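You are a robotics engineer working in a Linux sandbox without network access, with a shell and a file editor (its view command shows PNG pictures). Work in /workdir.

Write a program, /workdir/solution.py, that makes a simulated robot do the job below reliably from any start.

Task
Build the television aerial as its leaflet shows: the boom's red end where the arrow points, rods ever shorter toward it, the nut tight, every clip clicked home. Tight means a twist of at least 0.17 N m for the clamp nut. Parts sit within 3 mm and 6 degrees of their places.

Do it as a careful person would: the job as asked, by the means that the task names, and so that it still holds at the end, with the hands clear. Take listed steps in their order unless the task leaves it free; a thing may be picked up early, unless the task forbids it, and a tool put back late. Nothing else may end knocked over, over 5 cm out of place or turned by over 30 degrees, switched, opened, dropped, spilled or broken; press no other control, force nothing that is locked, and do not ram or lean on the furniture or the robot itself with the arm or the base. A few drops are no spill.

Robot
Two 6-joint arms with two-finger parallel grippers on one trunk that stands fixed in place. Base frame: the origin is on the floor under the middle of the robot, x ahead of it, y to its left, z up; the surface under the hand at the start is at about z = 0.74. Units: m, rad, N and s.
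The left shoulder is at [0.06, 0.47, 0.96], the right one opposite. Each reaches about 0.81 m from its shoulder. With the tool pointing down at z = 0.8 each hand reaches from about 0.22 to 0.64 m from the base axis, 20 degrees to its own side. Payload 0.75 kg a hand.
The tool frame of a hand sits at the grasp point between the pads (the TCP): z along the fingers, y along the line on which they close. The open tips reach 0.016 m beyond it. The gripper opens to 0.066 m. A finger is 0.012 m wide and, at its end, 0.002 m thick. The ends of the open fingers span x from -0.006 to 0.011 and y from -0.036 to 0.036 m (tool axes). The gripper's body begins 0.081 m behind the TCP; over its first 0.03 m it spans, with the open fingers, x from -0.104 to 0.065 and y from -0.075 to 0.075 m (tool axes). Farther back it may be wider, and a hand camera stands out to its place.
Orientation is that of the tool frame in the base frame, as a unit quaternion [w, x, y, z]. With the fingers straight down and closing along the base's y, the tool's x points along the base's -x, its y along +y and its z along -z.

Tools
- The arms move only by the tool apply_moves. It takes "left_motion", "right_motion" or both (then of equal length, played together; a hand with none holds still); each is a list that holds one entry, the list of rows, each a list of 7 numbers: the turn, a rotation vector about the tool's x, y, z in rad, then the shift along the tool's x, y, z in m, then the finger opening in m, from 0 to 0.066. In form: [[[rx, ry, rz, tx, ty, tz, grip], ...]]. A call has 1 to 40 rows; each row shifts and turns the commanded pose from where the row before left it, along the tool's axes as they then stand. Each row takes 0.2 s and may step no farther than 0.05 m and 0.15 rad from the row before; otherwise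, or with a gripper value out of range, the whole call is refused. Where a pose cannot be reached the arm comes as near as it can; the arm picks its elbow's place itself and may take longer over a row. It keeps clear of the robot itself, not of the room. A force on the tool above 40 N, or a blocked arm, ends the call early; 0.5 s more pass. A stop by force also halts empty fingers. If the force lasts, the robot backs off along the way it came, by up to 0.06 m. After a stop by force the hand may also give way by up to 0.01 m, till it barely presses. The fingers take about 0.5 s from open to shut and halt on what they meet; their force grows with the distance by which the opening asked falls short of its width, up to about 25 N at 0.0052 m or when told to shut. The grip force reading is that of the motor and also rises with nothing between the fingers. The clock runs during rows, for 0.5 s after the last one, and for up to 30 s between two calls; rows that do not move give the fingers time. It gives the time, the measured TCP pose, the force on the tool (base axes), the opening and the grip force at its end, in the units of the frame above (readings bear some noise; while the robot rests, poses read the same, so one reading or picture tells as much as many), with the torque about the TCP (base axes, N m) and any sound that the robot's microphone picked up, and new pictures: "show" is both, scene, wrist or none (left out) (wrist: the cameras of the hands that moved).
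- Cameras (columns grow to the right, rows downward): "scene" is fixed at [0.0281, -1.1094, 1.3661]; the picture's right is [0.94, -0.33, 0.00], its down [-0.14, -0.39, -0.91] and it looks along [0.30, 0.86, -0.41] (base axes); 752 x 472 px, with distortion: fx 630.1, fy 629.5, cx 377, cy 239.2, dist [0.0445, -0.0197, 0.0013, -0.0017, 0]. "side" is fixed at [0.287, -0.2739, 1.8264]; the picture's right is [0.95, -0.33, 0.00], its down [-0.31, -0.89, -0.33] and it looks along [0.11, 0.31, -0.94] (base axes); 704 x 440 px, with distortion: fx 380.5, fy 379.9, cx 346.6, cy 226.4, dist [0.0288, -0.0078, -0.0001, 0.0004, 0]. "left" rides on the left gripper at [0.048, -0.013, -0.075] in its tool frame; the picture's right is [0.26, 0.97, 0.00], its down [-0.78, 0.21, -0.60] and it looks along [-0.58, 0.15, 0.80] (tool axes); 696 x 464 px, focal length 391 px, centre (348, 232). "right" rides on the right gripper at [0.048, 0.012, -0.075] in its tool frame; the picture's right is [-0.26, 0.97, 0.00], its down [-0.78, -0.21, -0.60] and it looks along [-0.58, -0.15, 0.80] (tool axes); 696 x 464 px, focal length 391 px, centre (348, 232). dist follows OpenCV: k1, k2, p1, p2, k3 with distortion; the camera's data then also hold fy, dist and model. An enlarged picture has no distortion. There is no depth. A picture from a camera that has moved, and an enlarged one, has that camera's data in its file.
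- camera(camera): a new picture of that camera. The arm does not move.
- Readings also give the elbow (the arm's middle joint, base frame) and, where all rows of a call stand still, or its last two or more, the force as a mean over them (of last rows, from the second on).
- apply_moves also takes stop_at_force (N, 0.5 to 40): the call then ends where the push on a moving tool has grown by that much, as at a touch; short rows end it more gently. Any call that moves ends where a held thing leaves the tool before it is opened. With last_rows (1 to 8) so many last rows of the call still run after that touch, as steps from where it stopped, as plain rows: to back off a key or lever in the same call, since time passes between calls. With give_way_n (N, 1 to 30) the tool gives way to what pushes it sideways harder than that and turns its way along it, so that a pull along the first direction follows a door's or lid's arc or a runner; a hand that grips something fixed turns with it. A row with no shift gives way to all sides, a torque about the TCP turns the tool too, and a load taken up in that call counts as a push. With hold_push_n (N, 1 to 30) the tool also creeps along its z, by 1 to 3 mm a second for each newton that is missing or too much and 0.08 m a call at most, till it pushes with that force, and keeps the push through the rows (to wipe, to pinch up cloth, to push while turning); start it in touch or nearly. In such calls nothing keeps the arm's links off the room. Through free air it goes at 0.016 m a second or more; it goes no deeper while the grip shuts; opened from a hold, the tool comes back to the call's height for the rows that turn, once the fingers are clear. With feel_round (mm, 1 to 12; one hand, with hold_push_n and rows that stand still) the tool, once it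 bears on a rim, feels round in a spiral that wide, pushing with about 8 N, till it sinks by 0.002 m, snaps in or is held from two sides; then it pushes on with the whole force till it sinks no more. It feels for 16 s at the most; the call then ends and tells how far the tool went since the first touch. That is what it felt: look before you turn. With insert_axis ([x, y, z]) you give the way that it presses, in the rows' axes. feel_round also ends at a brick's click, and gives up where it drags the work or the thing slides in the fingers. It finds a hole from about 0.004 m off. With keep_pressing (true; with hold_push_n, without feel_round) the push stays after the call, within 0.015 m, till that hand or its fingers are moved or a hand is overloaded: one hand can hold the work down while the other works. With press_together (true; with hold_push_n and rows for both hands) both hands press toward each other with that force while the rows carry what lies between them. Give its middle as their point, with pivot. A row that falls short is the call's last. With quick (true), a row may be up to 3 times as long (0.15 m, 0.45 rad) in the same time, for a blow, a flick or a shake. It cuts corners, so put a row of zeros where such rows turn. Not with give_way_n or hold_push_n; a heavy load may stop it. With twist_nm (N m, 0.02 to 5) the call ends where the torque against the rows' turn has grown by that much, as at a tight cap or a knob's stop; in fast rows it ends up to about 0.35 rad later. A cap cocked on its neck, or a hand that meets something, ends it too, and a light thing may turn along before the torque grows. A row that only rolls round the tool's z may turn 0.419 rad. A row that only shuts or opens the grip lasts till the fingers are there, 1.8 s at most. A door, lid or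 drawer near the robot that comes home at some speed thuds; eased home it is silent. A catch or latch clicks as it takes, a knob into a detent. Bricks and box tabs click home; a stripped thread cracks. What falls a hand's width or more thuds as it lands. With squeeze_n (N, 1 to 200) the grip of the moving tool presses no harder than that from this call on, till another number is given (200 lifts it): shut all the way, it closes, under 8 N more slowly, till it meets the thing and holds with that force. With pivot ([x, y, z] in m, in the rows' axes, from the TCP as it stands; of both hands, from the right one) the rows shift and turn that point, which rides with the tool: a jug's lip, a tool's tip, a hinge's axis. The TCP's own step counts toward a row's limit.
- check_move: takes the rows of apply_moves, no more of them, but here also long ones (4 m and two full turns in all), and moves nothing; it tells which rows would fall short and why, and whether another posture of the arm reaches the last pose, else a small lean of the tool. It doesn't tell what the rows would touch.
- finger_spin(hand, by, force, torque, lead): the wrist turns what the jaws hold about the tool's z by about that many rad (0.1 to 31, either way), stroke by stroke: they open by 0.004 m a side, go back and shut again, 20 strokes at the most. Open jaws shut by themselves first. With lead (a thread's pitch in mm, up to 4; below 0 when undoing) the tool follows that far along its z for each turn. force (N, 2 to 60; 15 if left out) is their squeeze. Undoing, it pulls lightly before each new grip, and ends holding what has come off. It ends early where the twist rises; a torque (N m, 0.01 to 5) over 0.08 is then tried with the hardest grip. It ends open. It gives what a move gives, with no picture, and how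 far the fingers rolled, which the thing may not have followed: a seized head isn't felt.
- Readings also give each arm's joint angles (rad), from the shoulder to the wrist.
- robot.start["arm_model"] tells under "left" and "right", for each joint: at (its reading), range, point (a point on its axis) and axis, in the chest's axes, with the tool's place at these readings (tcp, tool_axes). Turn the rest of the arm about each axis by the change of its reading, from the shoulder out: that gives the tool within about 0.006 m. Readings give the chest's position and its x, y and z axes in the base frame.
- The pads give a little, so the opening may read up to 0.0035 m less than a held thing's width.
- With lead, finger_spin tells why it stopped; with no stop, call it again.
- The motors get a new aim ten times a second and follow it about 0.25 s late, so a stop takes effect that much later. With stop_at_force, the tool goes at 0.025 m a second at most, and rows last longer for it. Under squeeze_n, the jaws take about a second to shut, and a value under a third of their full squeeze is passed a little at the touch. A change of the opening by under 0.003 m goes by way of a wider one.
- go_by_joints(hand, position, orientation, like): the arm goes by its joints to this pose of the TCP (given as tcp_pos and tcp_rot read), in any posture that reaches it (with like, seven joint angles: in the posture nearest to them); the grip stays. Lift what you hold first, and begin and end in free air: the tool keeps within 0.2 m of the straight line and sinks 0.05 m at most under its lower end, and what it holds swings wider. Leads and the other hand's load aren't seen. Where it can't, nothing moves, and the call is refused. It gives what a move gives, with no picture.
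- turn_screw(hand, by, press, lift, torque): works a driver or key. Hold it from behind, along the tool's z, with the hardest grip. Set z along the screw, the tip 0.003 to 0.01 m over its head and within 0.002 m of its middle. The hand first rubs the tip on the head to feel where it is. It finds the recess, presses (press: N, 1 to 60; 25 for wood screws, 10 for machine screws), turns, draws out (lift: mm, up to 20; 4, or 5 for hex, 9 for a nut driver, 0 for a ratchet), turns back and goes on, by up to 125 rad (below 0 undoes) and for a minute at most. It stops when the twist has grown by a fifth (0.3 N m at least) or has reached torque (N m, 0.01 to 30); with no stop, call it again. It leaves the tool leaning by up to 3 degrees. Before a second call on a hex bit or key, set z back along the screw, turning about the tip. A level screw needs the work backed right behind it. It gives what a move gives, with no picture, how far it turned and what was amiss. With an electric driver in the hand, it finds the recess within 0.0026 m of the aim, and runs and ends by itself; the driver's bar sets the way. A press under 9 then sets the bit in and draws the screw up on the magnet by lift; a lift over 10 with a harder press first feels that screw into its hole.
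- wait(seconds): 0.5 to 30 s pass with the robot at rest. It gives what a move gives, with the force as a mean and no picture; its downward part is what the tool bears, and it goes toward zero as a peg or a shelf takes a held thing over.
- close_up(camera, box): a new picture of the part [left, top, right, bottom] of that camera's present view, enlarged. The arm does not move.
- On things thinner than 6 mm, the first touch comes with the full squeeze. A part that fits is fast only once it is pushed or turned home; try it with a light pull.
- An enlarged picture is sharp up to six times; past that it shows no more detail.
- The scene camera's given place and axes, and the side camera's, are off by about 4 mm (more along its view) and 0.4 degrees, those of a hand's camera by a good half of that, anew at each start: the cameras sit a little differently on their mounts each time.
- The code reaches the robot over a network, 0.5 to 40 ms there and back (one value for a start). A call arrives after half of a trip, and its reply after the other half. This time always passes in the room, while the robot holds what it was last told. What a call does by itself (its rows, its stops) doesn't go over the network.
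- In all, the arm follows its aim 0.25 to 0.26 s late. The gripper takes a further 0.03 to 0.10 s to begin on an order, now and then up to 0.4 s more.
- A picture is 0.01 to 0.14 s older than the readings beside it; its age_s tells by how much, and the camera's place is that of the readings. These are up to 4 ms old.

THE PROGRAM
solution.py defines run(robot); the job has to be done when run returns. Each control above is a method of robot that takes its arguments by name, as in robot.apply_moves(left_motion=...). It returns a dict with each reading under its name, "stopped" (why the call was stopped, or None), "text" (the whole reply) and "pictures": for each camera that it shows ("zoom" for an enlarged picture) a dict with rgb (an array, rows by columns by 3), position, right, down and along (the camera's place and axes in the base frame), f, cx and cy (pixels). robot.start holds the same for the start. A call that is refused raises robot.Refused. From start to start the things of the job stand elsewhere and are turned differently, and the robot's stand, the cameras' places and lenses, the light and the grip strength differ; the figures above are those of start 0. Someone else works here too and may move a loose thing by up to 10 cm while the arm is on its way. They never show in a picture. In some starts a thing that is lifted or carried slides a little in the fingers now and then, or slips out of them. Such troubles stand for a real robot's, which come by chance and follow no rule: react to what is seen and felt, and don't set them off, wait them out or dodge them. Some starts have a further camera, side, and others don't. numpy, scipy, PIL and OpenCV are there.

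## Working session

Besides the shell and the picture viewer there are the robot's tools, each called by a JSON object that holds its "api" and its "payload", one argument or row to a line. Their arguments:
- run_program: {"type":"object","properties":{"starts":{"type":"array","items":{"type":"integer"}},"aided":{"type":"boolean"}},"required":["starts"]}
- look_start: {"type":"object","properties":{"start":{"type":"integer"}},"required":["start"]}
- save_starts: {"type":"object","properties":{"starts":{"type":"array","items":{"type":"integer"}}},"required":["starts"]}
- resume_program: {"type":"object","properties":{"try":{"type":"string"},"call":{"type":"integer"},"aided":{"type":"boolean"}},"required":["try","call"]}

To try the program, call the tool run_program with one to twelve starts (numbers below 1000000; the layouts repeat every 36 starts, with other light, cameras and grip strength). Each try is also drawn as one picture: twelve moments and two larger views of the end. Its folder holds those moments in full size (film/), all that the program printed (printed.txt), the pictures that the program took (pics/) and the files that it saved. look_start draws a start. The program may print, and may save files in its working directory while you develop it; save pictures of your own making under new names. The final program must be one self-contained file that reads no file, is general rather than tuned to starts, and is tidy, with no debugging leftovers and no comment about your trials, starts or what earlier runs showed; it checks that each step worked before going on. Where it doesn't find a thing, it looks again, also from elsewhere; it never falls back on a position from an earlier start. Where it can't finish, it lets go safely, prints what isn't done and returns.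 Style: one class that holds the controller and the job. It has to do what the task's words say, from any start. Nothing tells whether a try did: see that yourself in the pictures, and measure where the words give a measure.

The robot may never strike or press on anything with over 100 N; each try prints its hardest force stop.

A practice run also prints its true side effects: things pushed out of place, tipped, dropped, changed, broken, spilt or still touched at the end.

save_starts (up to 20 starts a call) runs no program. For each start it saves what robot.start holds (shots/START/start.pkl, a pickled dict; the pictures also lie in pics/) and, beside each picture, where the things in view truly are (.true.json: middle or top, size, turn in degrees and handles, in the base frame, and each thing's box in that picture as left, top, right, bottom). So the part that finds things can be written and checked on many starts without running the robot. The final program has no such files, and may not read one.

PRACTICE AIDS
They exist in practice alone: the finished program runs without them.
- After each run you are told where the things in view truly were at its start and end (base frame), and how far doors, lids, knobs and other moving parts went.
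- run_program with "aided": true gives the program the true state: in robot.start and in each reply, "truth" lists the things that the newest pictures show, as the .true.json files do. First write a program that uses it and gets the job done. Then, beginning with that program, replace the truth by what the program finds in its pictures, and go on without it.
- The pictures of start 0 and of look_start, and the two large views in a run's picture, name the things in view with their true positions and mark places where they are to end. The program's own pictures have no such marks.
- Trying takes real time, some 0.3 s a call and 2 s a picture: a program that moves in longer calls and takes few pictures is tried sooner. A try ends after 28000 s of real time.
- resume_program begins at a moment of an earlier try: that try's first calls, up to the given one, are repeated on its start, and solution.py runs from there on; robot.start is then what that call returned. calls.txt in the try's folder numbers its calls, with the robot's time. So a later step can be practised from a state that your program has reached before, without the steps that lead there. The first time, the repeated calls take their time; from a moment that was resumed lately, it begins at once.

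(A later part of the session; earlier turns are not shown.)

```bash
cd /workdir; ls runs | tail -5; grep -v " find \| fixture \|settle\|  off" runs/034_start13/log.txt | cut -c1-150 | head -150
```

```text
033_start9
034_start0
034_start13
034_start17
034_start2
[40.7 c15] hand left [105.1 101.6  93.3] [-1.5 -0.4  1.6 -1.8 -5.3 -0.1] 0.615
[40.7 c15] hand right [108.7 100.9  90.4] [ 2.3 -1.2 -1.6  0.8  1.  -2.7] 0.561
[40.7 c15] calibrated 1452 0.343
[40.7 c15] SAVED found real 163 cpu 48
[40.7 c15] MISSING []
[40.7 c15] shift low reflector right 3.78 [ 410.2 -388.5  748. ] -150
[77.4 c17]  f22 track low reflector v [28] 0.61 of 160 [-0.4 -0.8 -1.  -0.2 -3.8 -0. ]
[78.8 c18]  f23 track low reflector v [28, 29] 0.64 of 217 [-0.5 -0.1 -0.3  0.7 -0.4  2.2]
[84.9 c22] gripped low reflector 10.8 12 33.1
[86.5 c23]  f24 hold low reflector v [30] 0.43 of 206 [-0.5 -0.  -0.4  7.5 -6.7  0.5]
[95.0 c25]  f25 hold low reflector v [31] 0.44 of 206 [-0.2 -0.   0.3 -5.2  1.1  1.4]
[101.0 c30]  f26 track low reflector v [32] 0.61 of 160 [ 0.4  1.  -1.6  2.4  1.2  1. ]
[101.0 c30] SAVED  real 227 cpu 50
[101.0 c30] shift nut right 0.677 [ 460.1 -363.2  748. ] 0.351
[105.8 c31]  f27 track nut v [33] 0.80 of 90 [-0.6 -0.5  0.2 -0.1  0.3  0.4]
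[107.2 c32]  f28 track nut v [33, 34] 0.78 of 131 [-0.  -0.4 -0.5  0.1  0.3  1.3]
[110.3 c34] gripped nut 20.3 22 33
[111.9 c35]  f29 hold nut v [35] 0.68 of 160 [-0.2  0.   0.2 -0.8 -0.3 -0.2]
[116.1 c37]  f30 hold nut v [36] 0.59 of 160 [-0.  -0.   0.1 -0.4  3.2 -0.1]
[121.8 c42]  f31 track nut v [37] 0.68 of 99 [-0.3  0.4 -0.3  0.1  0.1 -0.9]
[121.8 c42] SAVED  real 257 cpu 53
[121.8 c42] shift foot right 4.38 [ 430. -100.  740.] 90
[126.1 c43]  f32 track foot v [38] 0.67 of 516 [ 0.2 -0.9  0.2 -6.3  6.6 -0.3]
[127.5 c44]  f33 track foot v [38, 39] 0.61 of 627 [-0.1  0.3 -0.2  1.5  1.1 -1.1]
[133.8 c48] gripped foot 31.9 32 33.4
[139.9 c49] slid [-1.1  1.   0.2  1.9 -4.7  2.2]
[140.8 c50] slid [-0.3  0.9  0.1  1.5 -7.   4.7]
[145.9 c54]  f34 track foot v [40] 0.71 of 488 [ 0.9  0.5 -0.5  2.2  4.3 -2.4]
[145.9 c54] SAVED  real 293 cpu 54
[145.9 c54] seat knob right 1.07 [ 12.5   2.3 -99.2]
[150.4 c55]  f35 track knob v [41] 0.82 of 72 [-1.9  0.4 -0.6  0.6  0.3 -0.7]
[151.8 c56]  f36 track knob v [41, 42] 0.82 of 102 [ 0.4 -0.1 -1.1  1.5 -0.4  6.9]
[155.0 c58] gripped knob 20.9 22 32.9
[156.6 c59]  f37 hold knob v [43] 0.77 of 119 [-0.3  0.   0.1 -1.8 -7.2  0.7]
[161.4 c61]  f38 hold knob v [44] 0.77 of 120 [ 0.   0.   0.1 -1.5  2.4  0.7]
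[161.4 c61]  f39 track foot v [44] 0.55 of 465 [ 0.2 -0.7  0.2  0.5 -3.2  0.3]
[161.4 c61] sight knob [ 2.6  0.8 38.   2.8  1.4 -0. ]
[162.6 c63]  f40 hold knob v [45] 0.72 of 119 [ 0.   0.  -0.  -0.6 -0.6  0.3]
[162.6 c63]  f41 track foot v [44, 45] 0.59 of 599 [ 0.   0.1  0.2  1.3 -0.9  0.1]
[162.6 c63] sight knob [-1.2  0.4 18.9  4.   2.8  3.5]
[165.1 c65]  f42 hold knob v [46] 0.73 of 74 [ -0.3  -0.    0.2  -1.8 -12.6   0.7]
[165.1 c65]  f43 track foot v [45, 46] 0.50 of 633 [ 0.  -0.3 -0.2 -2.2 -7.  -0.2]
[165.1 c65] sight knob [-0.5 -0.2  2.5  0.9 -5.  -1.8]
[167.0 c68]  f44 hold knob v [47] 0.72 of 74 [-0.2 -0.   0.3 -0.1 -3.9  0.2]
[167.0 c68]  f45 track foot v [46, 47] 0.51 of 644 [-0.2  0.2 -0.1  1.2  5.5 -0.2]
[167.0 c68] sight knob [  0.6  -0.    0.9  -2.8 -16.8  -1.1]
[168.5 c69]    ROBOT ['heard: snap']
[168.5 c70]  f46 hold knob v [48] 0.74 of 67 [-0.1 -0.   0.   0.5 -8.3  0.2]
[168.5 c70]  f47 track foot v [47, 48] 0.50 of 650 [ 0.5 -0.1  0.   1.1 -0.8 -0.4]
[168.5 c70] sight knob [  0.1   0.    0.1  -7.1 -22.5   0.9]
[173.3 c74]  f48 track foot v [49] 0.65 of 481 [-0.2  0.4 -0.2  0.3  4.6 -0.4]
[173.3 c74]  f49 check knob v [49] 0.80 of 76 [-0.2  0.2  0.6 -0.1  0.1 -1.6]
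[173.3 c74] SAVED DONE knob real 344 cpu 56
[173.3 c74] seat boom right 0.788 [  -0.2    0.4 -100. ]
[176.8 c75]  f50 track boom v [50] 0.80 of 371 [-0.  -1.9  1.  -4.9 -1.8  0.6]
[178.2 c76]  f51 track boom v [50, 51] 0.78 of 430 [-0.2 -0.5 -0.6 -0.4 -0.8  0.3]
[181.7 c78] gripped boom 14.6 15 32.9
[183.3 c79]  f52 hold boom v [52] 0.58 of 381 [-0.9  0.1  1.1 -1.1 -7.4 -0. ]
[190.3 c81]  f53 hold boom v [53] 0.79 of 384 [ 0.6 -0.  -0.9  7.1  6.5  3.3]
[190.3 c81]  f54 track foot v [53] 0.66 of 281 [ 0.2 -0.1 -1.8 -1.3 -2.6 -0.7]
[190.3 c81] sight boom [  0.9  -0.8  58.4   8.7 -13.6  -6.4]
[191.5 c83]  f55 hold boom v [54] 0.81 of 384 [ 0.1 -0.  -0.1  2.7  0.6  0.2]
[191.5 c83]  f56 track foot v [53, 54] 0.73 of 295 [  0.1  -0.2   1.1  -0.1 -12.3   4.3]
[191.5 c83] sight boom [-0.2 -1.8 36.6 13.2 -2.9 -6.7]
[192.6 c85]  f57 hold boom v [55] 0.81 of 384 [ 0.   0.  -0.   0.5  0.3  0. ]
[192.6 c85]  f58 track foot v [54, 55] 0.67 of 286 [-0.2  0.3 -0.2  1.2  4.5 -0.8]
[192.6 c85] sight boom [ 0.2  0.2 33.3 -1.2  5.9 -4.3]
[194.8 c87]  f59 hold boom v [56] 0.91 of 388 [-0.6 -0.7  0.9 35.  -8.3 -2.4]
[194.8 c87]  f60 track foot v [55, 56] 0.66 of 263 [ 0.2 -0.3  0.2 -0.1 -0.   1.3]
[194.8 c87] sight boom [-0.2  1.1 20.3 34.1  7.4 -0.1]
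[198.4 c90]  f61 hold boom v [57] 0.90 of 393 [-0.2 -0.1  0.1 12.1  8.2  0.2]
[198.4 c90]  f62 track foot v [56, 57] 0.55 of 385 [ 0.3 -0.2 -0.2 -2.1  2.7  0.2]
[198.4 c90] sight boom [-0.1  0.2  1.6 38.2 -4.4  2. ]
[199.9 c92]  f63 hold boom v [58] 0.90 of 398 [ 0.1 -0.  -0.1  3.1 -1.5  0.3]
[199.9 c92]  f64 track foot v [57, 58] 0.55 of 384 [ 0.1  0.  -0.1 -0.4 -0.4 -0.1]
[199.9 c92] sight boom [ 0.   0.2  1.7 38.8 -6.4  2. ]
[201.4 c94]  f65 hold boom v [59] 0.90 of 399 [-0.1 -0.   0.   0.3  0.8  1.6]
[201.4 c94]  f66 track foot v [58, 59] 0.54 of 390 [-0.3 -0.2  0.1 -0.1  0.6  0.2]
[201.4 c94] sight boom [-0.1  0.1  1.5 37.7 -5.4  3.9]
[206.6 c98]  f67 track foot v [60] 0.71 of 737 [0.2 0.8 0.8 1.3 1.  4.4]
[206.6 c98]  f68 check boom v [60] 0.86 of 366 [-0.2 -0.1  1.6  5.8 -8.  -0.9]
[206.6 c98] SAVED DONE boom real 398 cpu 57
[206.6 c98] seat washer right 1.64 [   0.4    0.3 -100. ]
[210.7 c99]  f69 track washer v [61] 0.62 of 52 [-0.6 -0.6  0.1 -0.  -0.1 -0.2]
[212.1 c100]  f70 track washer v [61, 62] 0.55 of 69 [-0.2 -0.2 -0.3 -0.  -0.2  4.4]
[216.8 c103] gripped washer 10.6 12 33.1
[218.3 c104]  f71 hold washer v [63] 0.60 of 76 [ -0.7   0.1   0.1  -0.4 -14.5  -0.2]
[222.3 c106]  f72 hold washer v [64] 0.64 of 75 [-0.3 -0.1  0.2  0.3 -3.2 -0.3]
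[222.3 c106]  f73 track foot v [64] 0.66 of 588 [-0.4 -0.7 -1.1 -0.5 -1.2 -0.2]
[222.3 c106] sight washer [  3.6  -1.8  36.4 -13.9 -10.    0.5]
[223.3 c108]  f74 hold washer v [65] 0.65 of 73 [-0.1 -0.   0.3 -0.  -2.   0. ]
[223.3 c108]  f75 track foot v [64, 65] 0.63 of 600 [ 0.2  0.3  1.1  1.6 -0.5 -0.6]
[223.3 c108] sight washer [-0.8  2.4 23.1  4.4 -1.6 -6.5]
[224.4 c110]  f76 hold washer v [66] 0.69 of 72 [-0.1 -0.   0.2  0.2 -0.4 -0.1]
[224.4 c110]  f77 track foot v [65, 66] 0.63 of 602 [-0.3 -0.2  0.1 -0.6  0.7  0.1]
[224.4 c110] sight washer [ 0.3  1.  20.   3.3 -1.7 -2.7]
[226.9 c112]  f78 poor hold washer v [67] 0.46 of 62 [0.]
[226.9 c112]  f79 hold washer v [67] 0.46 of 62 [ -0.6   0.   -0.7   0.  -11.2  -0.1]
[226.9 c112]  f80 track foot v [66, 67] 0.61 of 593 [ 0.2 -0.3  0.1 -0.7  0.2 -0.2]
[226.9 c112] sight washer [-0.6  0.1  6.3  5.  -1.8 -2.5]
[232.3 c116]  f81 track foot v [68] 0.71 of 794 [0.1 1.5 0.4 2.7 0.6 0.7]
[232.3 c116]  f82 check washer v [68] 0.71 of 47 [-0.1 -0.2 -0.   0.7 -2.4  0.5]
[232.3 c116] SAVED DONE washer real 432 cpu 58
[232.3 c116] seat nut right 0.184 [   0.4    0.5 -100. ]
[235.1 c117]  f83 track nut v [69] 0.62 of 91 [ 0.2  0.1 -0.6  0.   0.2 -1. ]
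[236.5 c118]  f84 track nut v [69, 70] 0.61 of 132 [-0.3  0.1 -0.7  0.9  0.3 -0.1]
[242.8 c120] gripped nut 20.7 22 32.5
[244.5 c121]  f85 hold nut v [71] 0.52 of 162 [ 0.2 -0.   0.   0.3  5.8 -0. ]
[252.2 c123]  f86 hold nut v [72] 0.63 of 160 [-0.1  0.  -0.1  0.5 -7.4 -0.1]
[252.2 c123]  f87 track foot v [72] 0.65 of 777 [ 0.2 -0.8 -0.2 -0.7 -0.8 -1.9]
[252.2 c123] sight nut [-1.6 -0.7 34.  -8.  -0.9 -0.5]
[254.6 c125]  f88 hold nut v [73] 0.64 of 160 [-0.   0.  -0.   0.   0.1  0.1]
[254.6 c125]  f89 track foot v [72, 73] 0.65 of 729 [-0.2  0.   0.2  0.9  1.3  0.7]
[254.6 c125] sight nut [-0.7 -0.5 14.8 -4.1  3.8  1.5]
[257.4 c127]  f90 hold nut v [74] 0.64 of 159 [ 0.1 -0.  -0.2  2.   0.9 -0. ]
[257.4 c127]  f91 track foot v [73, 74] 0.62 of 677 [-0.7 -0.6  0.2  0.9  4.9 -0.1]
[257.4 c127] sight nut [-0.2 -0.3 -0.1  5.   0.4  3. ]
[259.1 c129]  f92 hold nut v [75] 0.64 of 159 [-0.  -0.   0.   1.2 -0.7  0.1]
[259.1 c129]  f93 track foot v [74, 75] 0.63 of 678 [ 0.6  0.4 -0.3  0.5 -0.9 -0.8]
[259.1 c129] sight nut [-0.2 -0.2 -0.1  3.5  2.7  1.5]
[265.1 c133]  f94 track foot v [76] 0.67 of 806 [ 0.6 -0.1  0.8 -7.  -6.4  1.3]
[265.1 c133]  f95 check nut v [76] 0.52 of 101 [-0.1 -0.1 -0.4  4.5  8.4  3.8]
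[265.1 c133] SAVED DONE nut real 1046 cpu 149
[267.3 c134]  f96 track foot v [77] 0.60 of 763 [-0.3  0.3 -1.6  4.5  2.1  1.5]
[278.3 c140]    ROBOT ['right hand out of reach, approached as far as the arm can: row 3 (row 3: joint 6 at its end (1 is at the shoulder); short by 0
[278.3 c140] stroke -0.283 0.0903 True 19.3
[282.8 c143]  f97 track foot v [78] 0.61 of 778 [-1.   0.1 -0.1  0.2  3.4 -0.7]
[305.9 c163] torques [ 9.  10.9  4.2 -0.8 10.9  8.9  4.9  2.8  9.   3.2  9.   4.9  9.9  6.1  1.1  7.2]
[311.3 c166]  f98 track foot v [79] 0.63 of 772 [-0.6 -0.4 -0.   0.4  2.2  1.1]
[318.3 c170]    ROBOT ['right hand out of reach, approached as far as the arm can: row 3 (row 3: joint 6 at its end (1 is at the shoulder); short by 0
[318.3 c170] stroke -0.306 -0.0796 False 20.9
[323.7 c173]  f99 track foot v [80] 0.65 of 916 [ 0.5 -0.8  1.1 -3.5 -1.1 -0.4]
[336.0 c179]    ROBOT ['right hand out of reach, approached as far as the arm can: row 3 (row 3: joint 6 at its end (1 is at the shoulder); short by 0
[336.0 c179] stroke -0.304 -0.0983 False 19.4
[341.4 c182]  f100 track foot v [81] 0.66 of 900 [-0.8 -0.1 -0.2  1.2  0.1 -3. ]
[352.4 c187]    ROBOT ['right hand out of reach, approached as far as the arm can: row 4 (row 4: joint 6 at its end (1 is at the shoulder); short by 0
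[352.4 c187] stroke -0.311 -0.119 False 19.4
[358.4 c190]  f101 track foot v [82] 0.67 of 908 [ -0.6  -1.2  -0.   -1.2   0.7 -14.1]
[368.9 c195]    ROBOT ['right hand out of reach, approached as far as the arm can: row 3 (row 3: joint 6 at its end (1 is at the shoulder); short by 0
[368.9 c195] stroke -0.297 -0.0811 False 19.4
[375.2 c198]  f102 track foot v [83] 0.65 of 904 [ 0.2  0.8 -0.2  3.3 -2.2  1.4]
[386.9 c204]    ROBOT ['right hand out of reach, approached as far as the arm can: row 3 (row 3: joint 6 at its end (1 is at the shoulder); short by 0
[386.9 c204] stroke -0.307 -0.0906 False 20.3
[393.0 c207]  f103 track foot v [84] 0.63 of 916 [-0.2 -0.4  0.2 -3.   2.4  1. ]
[405.0 c213]    ROBOT ['right hand out of reach, approached as far as the arm can: row 3 (row 3: joint 6 at its end (1 is at the shoulder); short by 0
[405.0 c213] stroke -0.309 -0.0323 False 19.6
[410.6 c216]  f104 track foot v [85] 0.65 of 905 [-0.1  0.3  0.1  1.4 -0.1 -0.6]
[420.4 c221]    ROBOT ['right hand out of reach, approached as far as the arm can: row 3 (row 3: joint 6 at its end (1 is at the shoulder); short by 0
[420.4 c221] stroke -0.309 -0.0921 False 19.8
[425.9 c224]  f105 track foot v [86] 0.65 of 909 [ 0.   0.2 -0.2  0.4 -0.5  1.2]
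```

```bash
cd /workdir && free -m; nproc; ls -la runs/034_start2 | head -20; grep "SAVED\|TROUBLE" runs/034_start2/log.txt | cut -c1-120 | head -20; tail -3 runs/034_start2/log.txt | cut -c1-200; echo; grep "SAVED\|TROUBLE" runs/034_start17/log.txt | cut -c1-120 | head -24;  grep "SAVED\|TROUBLE" runs/034_start13/log.txt | cut -c1-120 | sed -n '8,14p;$p'; grep "SAVED\|TROUBLE" runs/034_start0/log.txt | cut -c1-120 | head -12; cat /sys/fs/cgroup/memory.max /sys/fs/cgroup/memory.peak 2>/dev/null; dmesg 2>/dev/null | tail -5
```

```text
               total        used        free      shared  buff/cache   available
Mem:            3984         363        3433          13         412        3620
Swap:              0           0           0
2
total 172
drwxr-xr-x  7 agent agent   4096 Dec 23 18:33 .
drwxr-xr-x 64 agent agent   4096 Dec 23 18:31 ..
drwxr-xr-x  2 agent agent   4096 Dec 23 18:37 .link
drwxr-xr-x  2 agent agent   4096 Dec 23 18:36 fits
-rw-r--r--  1 agent agent   4730 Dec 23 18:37 log.txt
drwxr-xr-x  2 agent agent   4096 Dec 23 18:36 pics
-rw-r--r--  1 agent agent      0 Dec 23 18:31 printed.txt
-rw-r--r--  1 agent agent  10292 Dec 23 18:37 readings.txt
-rw-r--r--  1 agent agent 115219 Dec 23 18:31 solution.py
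-rw-r--r--  1 agent agent   7621 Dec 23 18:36 state.pkl
drwxr-xr-x  2 agent agent   4096 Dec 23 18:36 states
drwxr-xr-x  2 agent agent   4096 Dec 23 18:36 views
[41.1 c15] SAVED found real 159 cpu 48
[92.0 c28] SAVED  real 215 cpu 50
[117.5 c41] SAVED  real 249 cpu 52
[143.3 c54] SAVED  real 286 cpu 54
[174.6 c67] SAVED  real 333 cpu 57
[187.9 c73]    settle [ 0.2 -1.8  3.5 -6.1 -1.3 -3.5]
[189.1 c74] gripped foot 23.8 24 22.3
[189.1 c74]    off [-2.8  0.2 -2.6  0.6 -7.6  2.4]

[40.5 c15] SAVED found real 154 cpu 46
[99.0 c29] SAVED  real 218 cpu 47
[123.1 c43] SAVED  real 252 cpu 49
[146.2 c55] SAVED  real 287 cpu 52
[174.8 c66] SAVED  real 330 cpu 53
[196.7 c77] SAVED  real 356 cpu 55
[226.7 c97] SAVED DONE knob real 402 cpu 56
[260.7 c116] SAVED DONE boom real 1012 cpu 145
[290.0 c134] SAVED DONE washer real 1058 cpu 146
[322.2 c153] SAVED DONE nut real 1110 cpu 147
[657.2 c334] TROUBLE the nut does not get tight
[657.2 c334] SAVED  real 1589 cpu 151
[957.9 c485] TROUBLE the nut does not get tight
[957.9 c485] SAVED  real 2012 cpu 154
[1265.8 c638] TROUBLE the nut does not get tight
[1265.8 c638] SAVED  real 2456 cpu 156
[1522.2 c766] TROUBLE the fingers did not close on the nut
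[1522.2 c766] SAVED  real 2831 cpu 158
[1835.4 c924] TROUBLE the nut does not get tight
[1835.4 c924] SAVED  real 3326 cpu 161
[2142.5 c1077] TROUBLE the fingers did not close on the nut
[2142.5 c1077] SAVED  real 3755 cpu 164
[2362.3 c1188] TROUBLE the fingers did not close on the nut
[2362.3 c1188] SAVED  real 4095 cpu 166
[265.1 c133] SAVED DONE nut real 1046 cpu 149
[570.5 c298] TROUBLE the nut does not get tight
[570.5 c298] SAVED  real 1479 cpu 152
[876.1 c454] TROUBLE the nut does not get tight
[876.1 c454] SAVED  real 1901 cpu 155
[1178.6 c613] TROUBLE the nut does not get tight
[1178.6 c613] SAVED  real 2343 cpu 158
[3071.9 c1611] SAVED end real 4913 cpu 176
[40.5 c15] SAVED found real 166 cpu 49
[98.7 c30] SAVED  real 227 cpu 51
[123.4 c42] SAVED  real 263 cpu 53
[150.1 c54] SAVED  real 306 cpu 55
[181.2 c67] SAVED  real 348 cpu 57
[215.6 c89] SAVED DONE knob real 399 cpu 58
[253.1 c112] SAVED DONE boom real 1023 cpu 146
[253.1 c112] TROUBLE no arm can get at the washer
[253.1 c112] SAVED  real 1024 cpu 147
[253.1 c112] TROUBLE no arm can get at the washer
[253.1 c112] SAVED  real 1024 cpu 148
[253.1 c112] TROUBLE no arm can get at the washer
```

```bash
cd /workdir && wc -l src/*.py exp/devbase.py && cat src/00_head.py src/05_shapes.py src/08_gripper.py
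```

```text
   171 src/00_head.py
   156 src/05_shapes.py
    26 src/08_gripper.py
   220 src/10_parts.py
    24 src/30_class.py
   138 src/40_motion.py
   139 src/50_survey.py
   126 src/55_fit.py
   218 src/57_find.py
    77 src/58_search.py
   266 src/60_plan.py
    94 src/65_foot.py
   269 src/70_handle.py
    84 src/80_job.py
    54 exp/devbase.py
  2062 total
"""Builds the television aerial as its leaflet shows.

The arms calibrate themselves on a survey with the hand cameras. Each part is
then found by fitting a model of it to the pictures, gripped, measured again in
the fingers, steered to its seat by sight, pressed home and checked.
"""
from types import SimpleNamespace as Record

import cv2
import numpy as np
from scipy.sparse import csr_matrix
from scipy.spatial.transform import Rotation

MM = 0.001
X, Y, Z = np.eye(3)


# ---------------------------------------------------------------- geometry

def turn(vector):
    """Rotation matrix of a rotation vector."""
    return cv2.Rodrigues(np.asarray(vector, float))[0]


def turn_vector(matrix):
    return Rotation.from_matrix(matrix[:3, :3]).as_rotvec()


def frame(position=(0, 0, 0), axes=np.eye(3)):
    pose = np.eye(4)
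    pose[:3, :3], pose[:3, 3] = axes, position
    return pose


def inverse(pose):
    return frame(-pose[:3, :3].T @ pose[:3, 3], pose[:3, :3].T)


def apply(pose, points):
    return np.asarray(points) @ pose[:3, :3].T + pose[:3, 3]


def apply_each(poses, points):
    return points @ np.swapaxes(poses[..., :3, :3], -1, -2) + poses[..., None, :3, 3]


def shifted(pose, shift):
    return frame(pose[:3, 3] + shift, pose[:3, :3])


def nudged(pose, step):
    """The pose shifted by step[:3] and turned about its origin by step[3:]."""
    return frame(pose[:3, 3] + step[:3], turn(step[3:]) @ pose[:3, :3])


def difference(goal, pose):
    """The step that nudges the pose to the goal."""
    return np.r_[goal[:3, 3] - pose[:3, 3], turn_vector(goal[:3, :3] @ pose[:3, :3].T)]


def unit(vectors):
    return vectors / np.maximum(np.linalg.norm(vectors, axis=-1, keepdims=True), 1e-12)


def weight_of(shift, angle):
    """The weight of a pose that is known to within these spreads, each one number or three."""
    return np.diag(np.r_[np.broadcast_to(shift, 3), np.broadcast_to(angle, 3)] ** -2.0)


def weight_at(weight, pivot, pose):
    """A weight that is given in the pivot's frame, restated for steps that nudge the pose."""
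    back = pivot[:3, :3].T
    lever = np.cross(np.eye(3), pivot[:3, 3] - pose[:3, 3]).T
    change = np.block([[back, back @ lever], [np.zeros((3, 3)), back]])
    return change.T @ weight @ change


def heading(pose):
    return np.arctan2(pose[..., 1, 0] - pose[..., 0, 1], pose[..., 0, 0] + pose[..., 1, 1])


def tilt(pose):
    return np.arccos(np.clip(pose[..., 2, 2], -1, 1))


def upright(axis):
    """The turn that brings an axis upright."""
    across = np.cross(axis, Z) if axis[2] > -0.999 else Y
    return unit(across) * np.arccos(np.clip(axis[2], -1, 1))


def lean_of(pose):
    """The turn that would bring the pose's steepest axis upright."""
    steepest = np.argmax(np.abs(pose[2, :3]))
    return upright(pose[:3, steepest] * np.sign(pose[2, steepest]))


def wrap(angle):
    return (angle + np.pi) % (2 * np.pi) - np.pi


# --------------------------------------------------------------- the robot

HANDS = ("left", "right")
OPEN = 0.066
DOWN = np.diag([-1.0, 1.0, -1.0])
UPPER_ARM = np.array([0.05955, 0.0, 0.3])
FOREARM, WRIST = 0.3, 0.19974
# Near full stretch the friction of the joints reads as a great force, so the arm is kept short of it.
REACH = np.linalg.norm(UPPER_ARM) + FOREARM - 0.007
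JOINT_SIGNS = {"left": np.array([-1, 1, 1, -1, 1, -1]), "right": np.ones(6)}
JOINT_LOW = np.array([-3.0, -1.75, 0.3, -1.5, 0.2, -2.98])
JOINT_HIGH = np.array([3.0, 1.21, 3.0, 1.5, 2.15, 2.98])
STIFFNESS = np.array([43.0, 265.0, 227.0, 10.0, 37.0, 10.4])
# Spread of the calibration: joint zeros, camera shift, camera turn, joint flex.
CALIBRATION_SPREAD = np.array([0.016, 0.012, 0.012, 0.05, 0.03, 0.05]
                              + [0.0002] * 3 + [0.003] * 3 + [0.001, 0.002, 0.015, 0.015])
# How far a thing may seem shifted and turned in one view, as the arm is never quite where it reads.
VIEW_SLACK = np.array([0.0006] * 3 + [0.003] * 3)


def chain(joints):
    """The tool's pose from the shoulder, and a point and axis of every joint."""
    waist = turn(Z * joints[0])
    upper = waist @ turn(Y * joints[1])
    fore = upper @ turn(Y * joints[2])
    rolled = fore @ turn(Z * joints[3])
    tool = rolled @ turn(Y * joints[4]) @ turn(Z * joints[5])
    elbow = upper @ UPPER_ARM
    wrist = elbow + fore[:, 2] * FOREARM
    points = np.array([np.zeros(3), np.zeros(3), elbow, wrist, wrist, wrist])
    axes = np.array([Z, waist[:, 1], waist[:, 1], fore[:, 2], rolled[:, 1], tool[:, 2]])
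    return frame(wrist + tool[:, 2] * WRIST, tool), points, axes


def jacobian(joints):
    tool, points, axes = chain(joints)
    return np.vstack([np.cross(axes, tool[:3, 3] - points).T, axes.T])


def gravity_load(joints):
    """Rough torque of the arm's own weight on each joint."""
    tool, points, axes = chain(joints)
    masses = ((0.65 * points[2], 0.8, 2), ((points[2] + points[3]) / 2, 0.75, 3),
              (points[3] + 0.09 * tool[:3, 2], 0.85, 6))
    load = np.zeros(6)
    for centre, mass, count in masses:
        lever = centre - points[:count]
        load[:count] += 9.81 * mass * (lever[:, 0] * axes[:count, 1] - lever[:, 1] * axes[:count, 0])
    return load


def solve_joints(position, axes):
    """Elbow-up joint angles for tool poses from the shoulder, or as near as the arm gets."""
    wrist = position - axes[..., 2] * WRIST
    upper, offset = np.linalg.norm(UPPER_ARM), np.arctan2(UPPER_ARM[0], UPPER_ARM[2])
    distance = np.clip(np.linalg.norm(wrist, axis=-1), 0.05, REACH + 0.002)
    bend = np.arccos((distance ** 2 - upper ** 2 - FOREARM ** 2) / (2 * upper * FOREARM))
    waist = np.arctan2(wrist[..., 1], wrist[..., 0])
    shoulder = (np.arctan2(np.hypot(wrist[..., 0], wrist[..., 1]), wrist[..., 2]) - offset
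                - np.arctan2(FOREARM * np.sin(bend), upper + FOREARM * np.cos(bend)))
    fore = Rotation.from_euler("ZY", np.stack([waist, shoulder + bend + offset], -1)).as_matrix()
    rest = np.swapaxes(fore, -1, -2) @ axes
    return np.stack([waist, shoulder, bend + offset, np.arctan2(rest[..., 1, 2], rest[..., 0, 2]),
                     tilt(rest), np.arctan2(rest[..., 2, 1], -rest[..., 2, 0])], -1)


def dead_band(joints):
    """How far each motor's aim is from its joint while that turns backward, and forward."""
    load = abs(gravity_load(joints)[1])
    return np.array([[-2, -12 - 4.2 * load, -11, -2, -4, -2.5], [2, -0.8 * load, 0, 2, 2, 2]]) * 0.001


# ------------------------------------------------------------------ shapes

# Each paint's colour at the standard exposure, its darkest shade, its darkest when facing up, and its lightest.
PAINTS = {
    "black": ((45, 45, 45), 0.1, 0.1, 1.7), "white": ((235, 235, 230), 0.42, 0.88, 1.4),
    "metal": ((190, 188, 186), 0.42, 0.8, 1.8), "rod": ((190, 190, 190), 0.42, 0.8, 1.8),
    "brown": ((120, 80, 56), 0.4, 0.7, 1.4), "red": ((200, 56, 52), 0.35, 0.7, 1.5),
    "orange": ((215, 118, 48), 0.4, 0.7, 1.5), "yellow": ((230, 205, 66), 0.4, 0.7, 1.4),
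    "green": ((60, 144, 76), 0.35, 0.7, 1.5), "blue": ((56, 94, 172), 0.35, 0.7, 1.5),
    "purple": ((130, 76, 164), 0.35, 0.7, 1.5), "grey": ((141, 142, 144), 0.4, 0.7, 1.25),
    "board": ((45, 105, 55), 0.4, 0.5, 1.6), "copper": ((190, 100, 45), 0.3, 0.3, 1.6),
    "pink": ((195, 152, 154), 0.4, 0.75, 1.4), "cream": ((190, 187, 181), 0.4, 0.85, 1.3),
    "wood": ((198, 183, 150), 0.4, 0.7, 1.4),
}
PAINT_TABLE = np.float32([np.log([*np.add(colour, 8), *shades]) for colour, *shades in PAINTS.values()])
# Highlights on the polished rods pass for edges, so these count for less.
PAINT_TRUST = np.array([0.2 if paint == "rod" else 1 for paint in PAINTS])
GLARE = 0.4


def likeness(colours, paint, facing_up=False):
    """From 0 to 1, how well colours pass for a paint, given by its number."""
    wanted = PAINT_TABLE[paint]
    red, green, blue = np.moveaxis(np.log(colours + 8) - wanted[..., :3], -1, 0)
    shade = (red + green + blue) / 3
    hue = ((red - shade) ** 2 + (green - shade) ** 2 + (blue - shade) ** 2) / (
        0.13 + 0.45 * wanted[..., :3].std(-1)) ** 2
    beyond = np.maximum(shade - wanted[..., 5], wanted[..., 3 + facing_up] - shade).clip(0) / (0.2 - 0.13 * facing_up)
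    return 1 / (1 + (0.4 * (hue + beyond ** 2)) ** 2)


def pick(record, chosen):
    return Record(**{name: values[chosen] for name, values in vars(record).items()})


def cut(starts, ends, first, second, paint, rounding):
    """Edges in short pieces: the two ends, the normals of the two faces, rounding and paint."""
    counts = (np.linalg.norm(ends - starts, axis=1) / 0.012).astype(int) + 1
    rows = np.repeat(np.c_[starts, ends, first, second], counts, axis=0)
    step = np.repeat((ends - starts) / counts[:, None], counts, axis=0)
    rows[:, :3] += step * np.concatenate([np.arange(count) for count in counts])[:, None]
    rows[:, 3:6] = rows[:, :3] + step
    return np.c_[rows, np.full((len(rows), 2), [rounding * MM, list(PAINTS).index(paint)])]


def solid(lower, upper, paint, rounding=0.0):
    """The convex solid between two polygons. Shapes are drawn up in mm."""
    lower, upper = np.multiply(lower, MM), np.multiply(upper, MM)
    count, after = len(lower), np.roll(np.arange(len(lower)), -1)
    anchors = np.vstack([(lower + upper + lower[after] + upper[after]) / 4, lower.mean(0), upper.mean(0)])
    normals = unit(np.vstack([np.cross(upper[after] - lower, upper - lower[after])]
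                             + [np.cross(end, end[after]).sum(0) for end in (lower, upper)]))
    normals *= np.sign(((anchors - anchors[count:].mean(0)) * normals).sum(1, keepdims=True))
    sides = normals[:count]
    edges = cut(np.vstack([lower, upper, lower[after]]), np.vstack([lower[after], upper[after], upper[after]]),
                np.tile(sides, (3, 1)), np.vstack([np.repeat(normals[count:], count, 0), sides[after]]),
                paint, rounding)
    return Record(edges=edges, planes=np.c_[normals, (normals * anchors).sum(1)], rounding=rounding * MM,
                  corners=np.vstack([lower, upper]))


def prism(polygon, axis, span, paint, rounding=0.0):
    return solid(*(np.insert(np.asarray(polygon, float), axis, end, axis=1) for end in span), paint, rounding)


def both(span):
    return (-span / 2, span / 2) if np.isscalar(span) else span


def block(x, y, z, paint, rounding=0.0):
    """A box; each side is a pair of bounds or a length about zero."""
    (x0, x1), (y0, y1) = both(x), both(y)
    return prism([(x0, y0), (x1, y0), (x1, y1), (x0, y1)], 2, both(z), paint, rounding)


def circle(diameter, centre=(0, 0), count=24):
    angles = np.arange(count) * 2 * np.pi / count
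    radius = diameter / 2 * (1 + (np.pi / count) ** 2 / 4)
    return np.c_[np.cos(angles), np.sin(angles)] * radius + centre


def tube(start, end, diameter, paint):
    along = unit(np.subtract(end, start))
    across = unit(np.cross(along, X if abs(along[2]) > 0.9 else Z))
    ring = circle(diameter, count=12) @ [across, np.cross(along, across)]
    return solid(start + ring, end + ring, paint)


def mark(polygon, height, paint, facing=1):
    """A hole or a print on a level face."""
    corners = np.insert(np.asarray(polygon, float), 2, height, axis=1) * MM
    normals = np.tile(Z * facing, (len(corners), 1))
    return Record(edges=cut(corners, np.roll(corners, -1, 0), normals, normals, paint, 0), planes=None)


def moved(piece, pose):
    edges = piece.edges.copy()
    edges[:, :12] = (edges[:, :12].reshape(-1, 3) @ pose[:3, :3].T).reshape(-1, 12)
    edges[:, :6] += np.tile(pose[:3, 3], 2)
    if piece.planes is None:
        return Record(edges=edges, planes=None)
    normals = piece.planes[:, :3] @ pose[:3, :3].T
    return Record(edges=edges, planes=np.c_[normals, piece.planes[:, 3] + normals @ pose[:3, 3]],
                  rounding=piece.rounding, corners=apply(pose, piece.corners))


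def shape_of(*pieces):
    """Joins solids and marks into a shape that can be drawn, looked past and bumped into."""
    solids = [piece for piece in pieces if piece.planes is not None]
    edges = np.vstack([piece.edges for piece in pieces])
    start, end, first, second = np.split(edges[:, :12], 4, axis=1)
    bend = (first * second).sum(1)
    skin = np.vstack([start, (2 * start + end) / 3, (start + 2 * end) / 3, end])
    low, high = skin.min(0), skin.max(0)
    centre = (low + high) / 2
    skin = skin[np.argsort(-np.linalg.norm(skin - centre, axis=1))]
    skin = skin[np.unique(np.round(skin / 0.003), axis=0, return_index=True)[1]]
    return Record(
        start=start, end=end, first=first, second=second, rounding=edges[:, 12:13],
        paint=edges[:, 13].astype(int), flat=bend > 0.9999, smooth=(bend > 0.8) & (bend <= 0.9999),
        corner=(first + second) / (1 + bend[:, None]), skin=skin, centre=centre,
        low=low, high=high, radius=np.linalg.norm(skin - centre, axis=1).max(),
        planes=np.vstack([piece.planes for piece in solids]), corners=[piece.corners for piece in solids],
        give=np.concatenate([[0.0002 + piece.rounding / 2] * len(piece.planes) for piece in solids]),
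        groups=np.cumsum([0] + [len(piece.planes) for piece in solids[:-1]]))


def clearance(shape, points):
    """How far each point is outside the shape; below zero, inside."""
    heights = points @ shape.planes[:, :3].T - shape.planes[:, 3]
    return np.maximum.reduceat(heights, shape.groups, axis=-1).min(-1)


def gap_between(first, second, limit=0.03):
    """The least distance between two shapes at their poses, up to a limit."""
    gap = limit
    for (shape, pose), (other, other_pose) in ((first, second), (second, first)):
        points = apply(inverse(pose) @ other_pose, other.skin)
        points = points[np.all((points > shape.low - gap) & (points < shape.high + gap), axis=1)]
        if len(points):
            gap = min(gap, clearance(shape, points).min())
    return gap


def hides(shape, points, eye):
    """Which points the shape hides from the eye."""
    normals = shape.planes[:, :3].T.astype(np.float32)
    offsets = (shape.planes[:, 3] - shape.give).astype(np.float32)
    near = points.astype(np.float32) @ normals - offsets
    rise = eye.astype(np.float32) @ normals - offsets - near
    share = -near / np.where(rise == 0, 1e-9, rise)
    enter = np.maximum.reduceat(np.where(rise < 0, share, 0), shape.groups, axis=1)
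    leave = np.minimum.reduceat(np.where(rise >= 0, share, 1), shape.groups, axis=1)
    return (enter < leave).any(1)


def finger_pieces(side, gap=0.0):
    """A finger's blade, base and knuckle, in the tool's axes."""
    def section(x0, x1, y0, y1, z):
        return [(x, side * (y + gap / 2), z) for x, y in ((x0, y0), (x1, y0), (x1, y1), (x0, y1))]

    waist = section(-21.3, 18.4, 5.45, 26.2, -36.6)
    return (solid(section(-1.75, 8.3, 0, 1.55, 16.05), waist, "black"),
            solid(waist, section(-25, 26, 6.5, 24, -68), "black"),
            prism(circle(19, (18.4, -50), 16), 1, (side * (5.3 + gap / 2), side * (24 + gap / 2)), "black"))


FINGERS = {side: shape_of(*finger_pieces(side)) for side in (-1, 1)}
PAD_MIDDLE, FINGER_END = 0.0033, 0.016
# The rail, the motor, the camera and the housing opposite it.
PALM = shape_of(block(50, 150, (-105, -78), "black"), block(70, 70, (-200, -105), "black"),
                block((25, 66), 56, (-100, -66), "black"), block((-106, -25), 60, (-150, -100), "black"))


def lowest_of_hand(tools, openings):
    """The heights of the lowest points of the fingers and of the palm, at each of these tool poses."""
    ups, heights = tools[..., 2, :3], tools[..., 2, 3]
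    lower = np.stack([ups[..., 0], -np.abs(ups[..., 1]), ups[..., 2]], -1)
    fingers = (lower @ np.vstack(FINGERS[1].corners[:2]).T).min(-1) + lower[..., 1] * openings / 2
    return heights + fingers, heights + (ups @ np.vstack(PALM.corners).T).min(-1)
```

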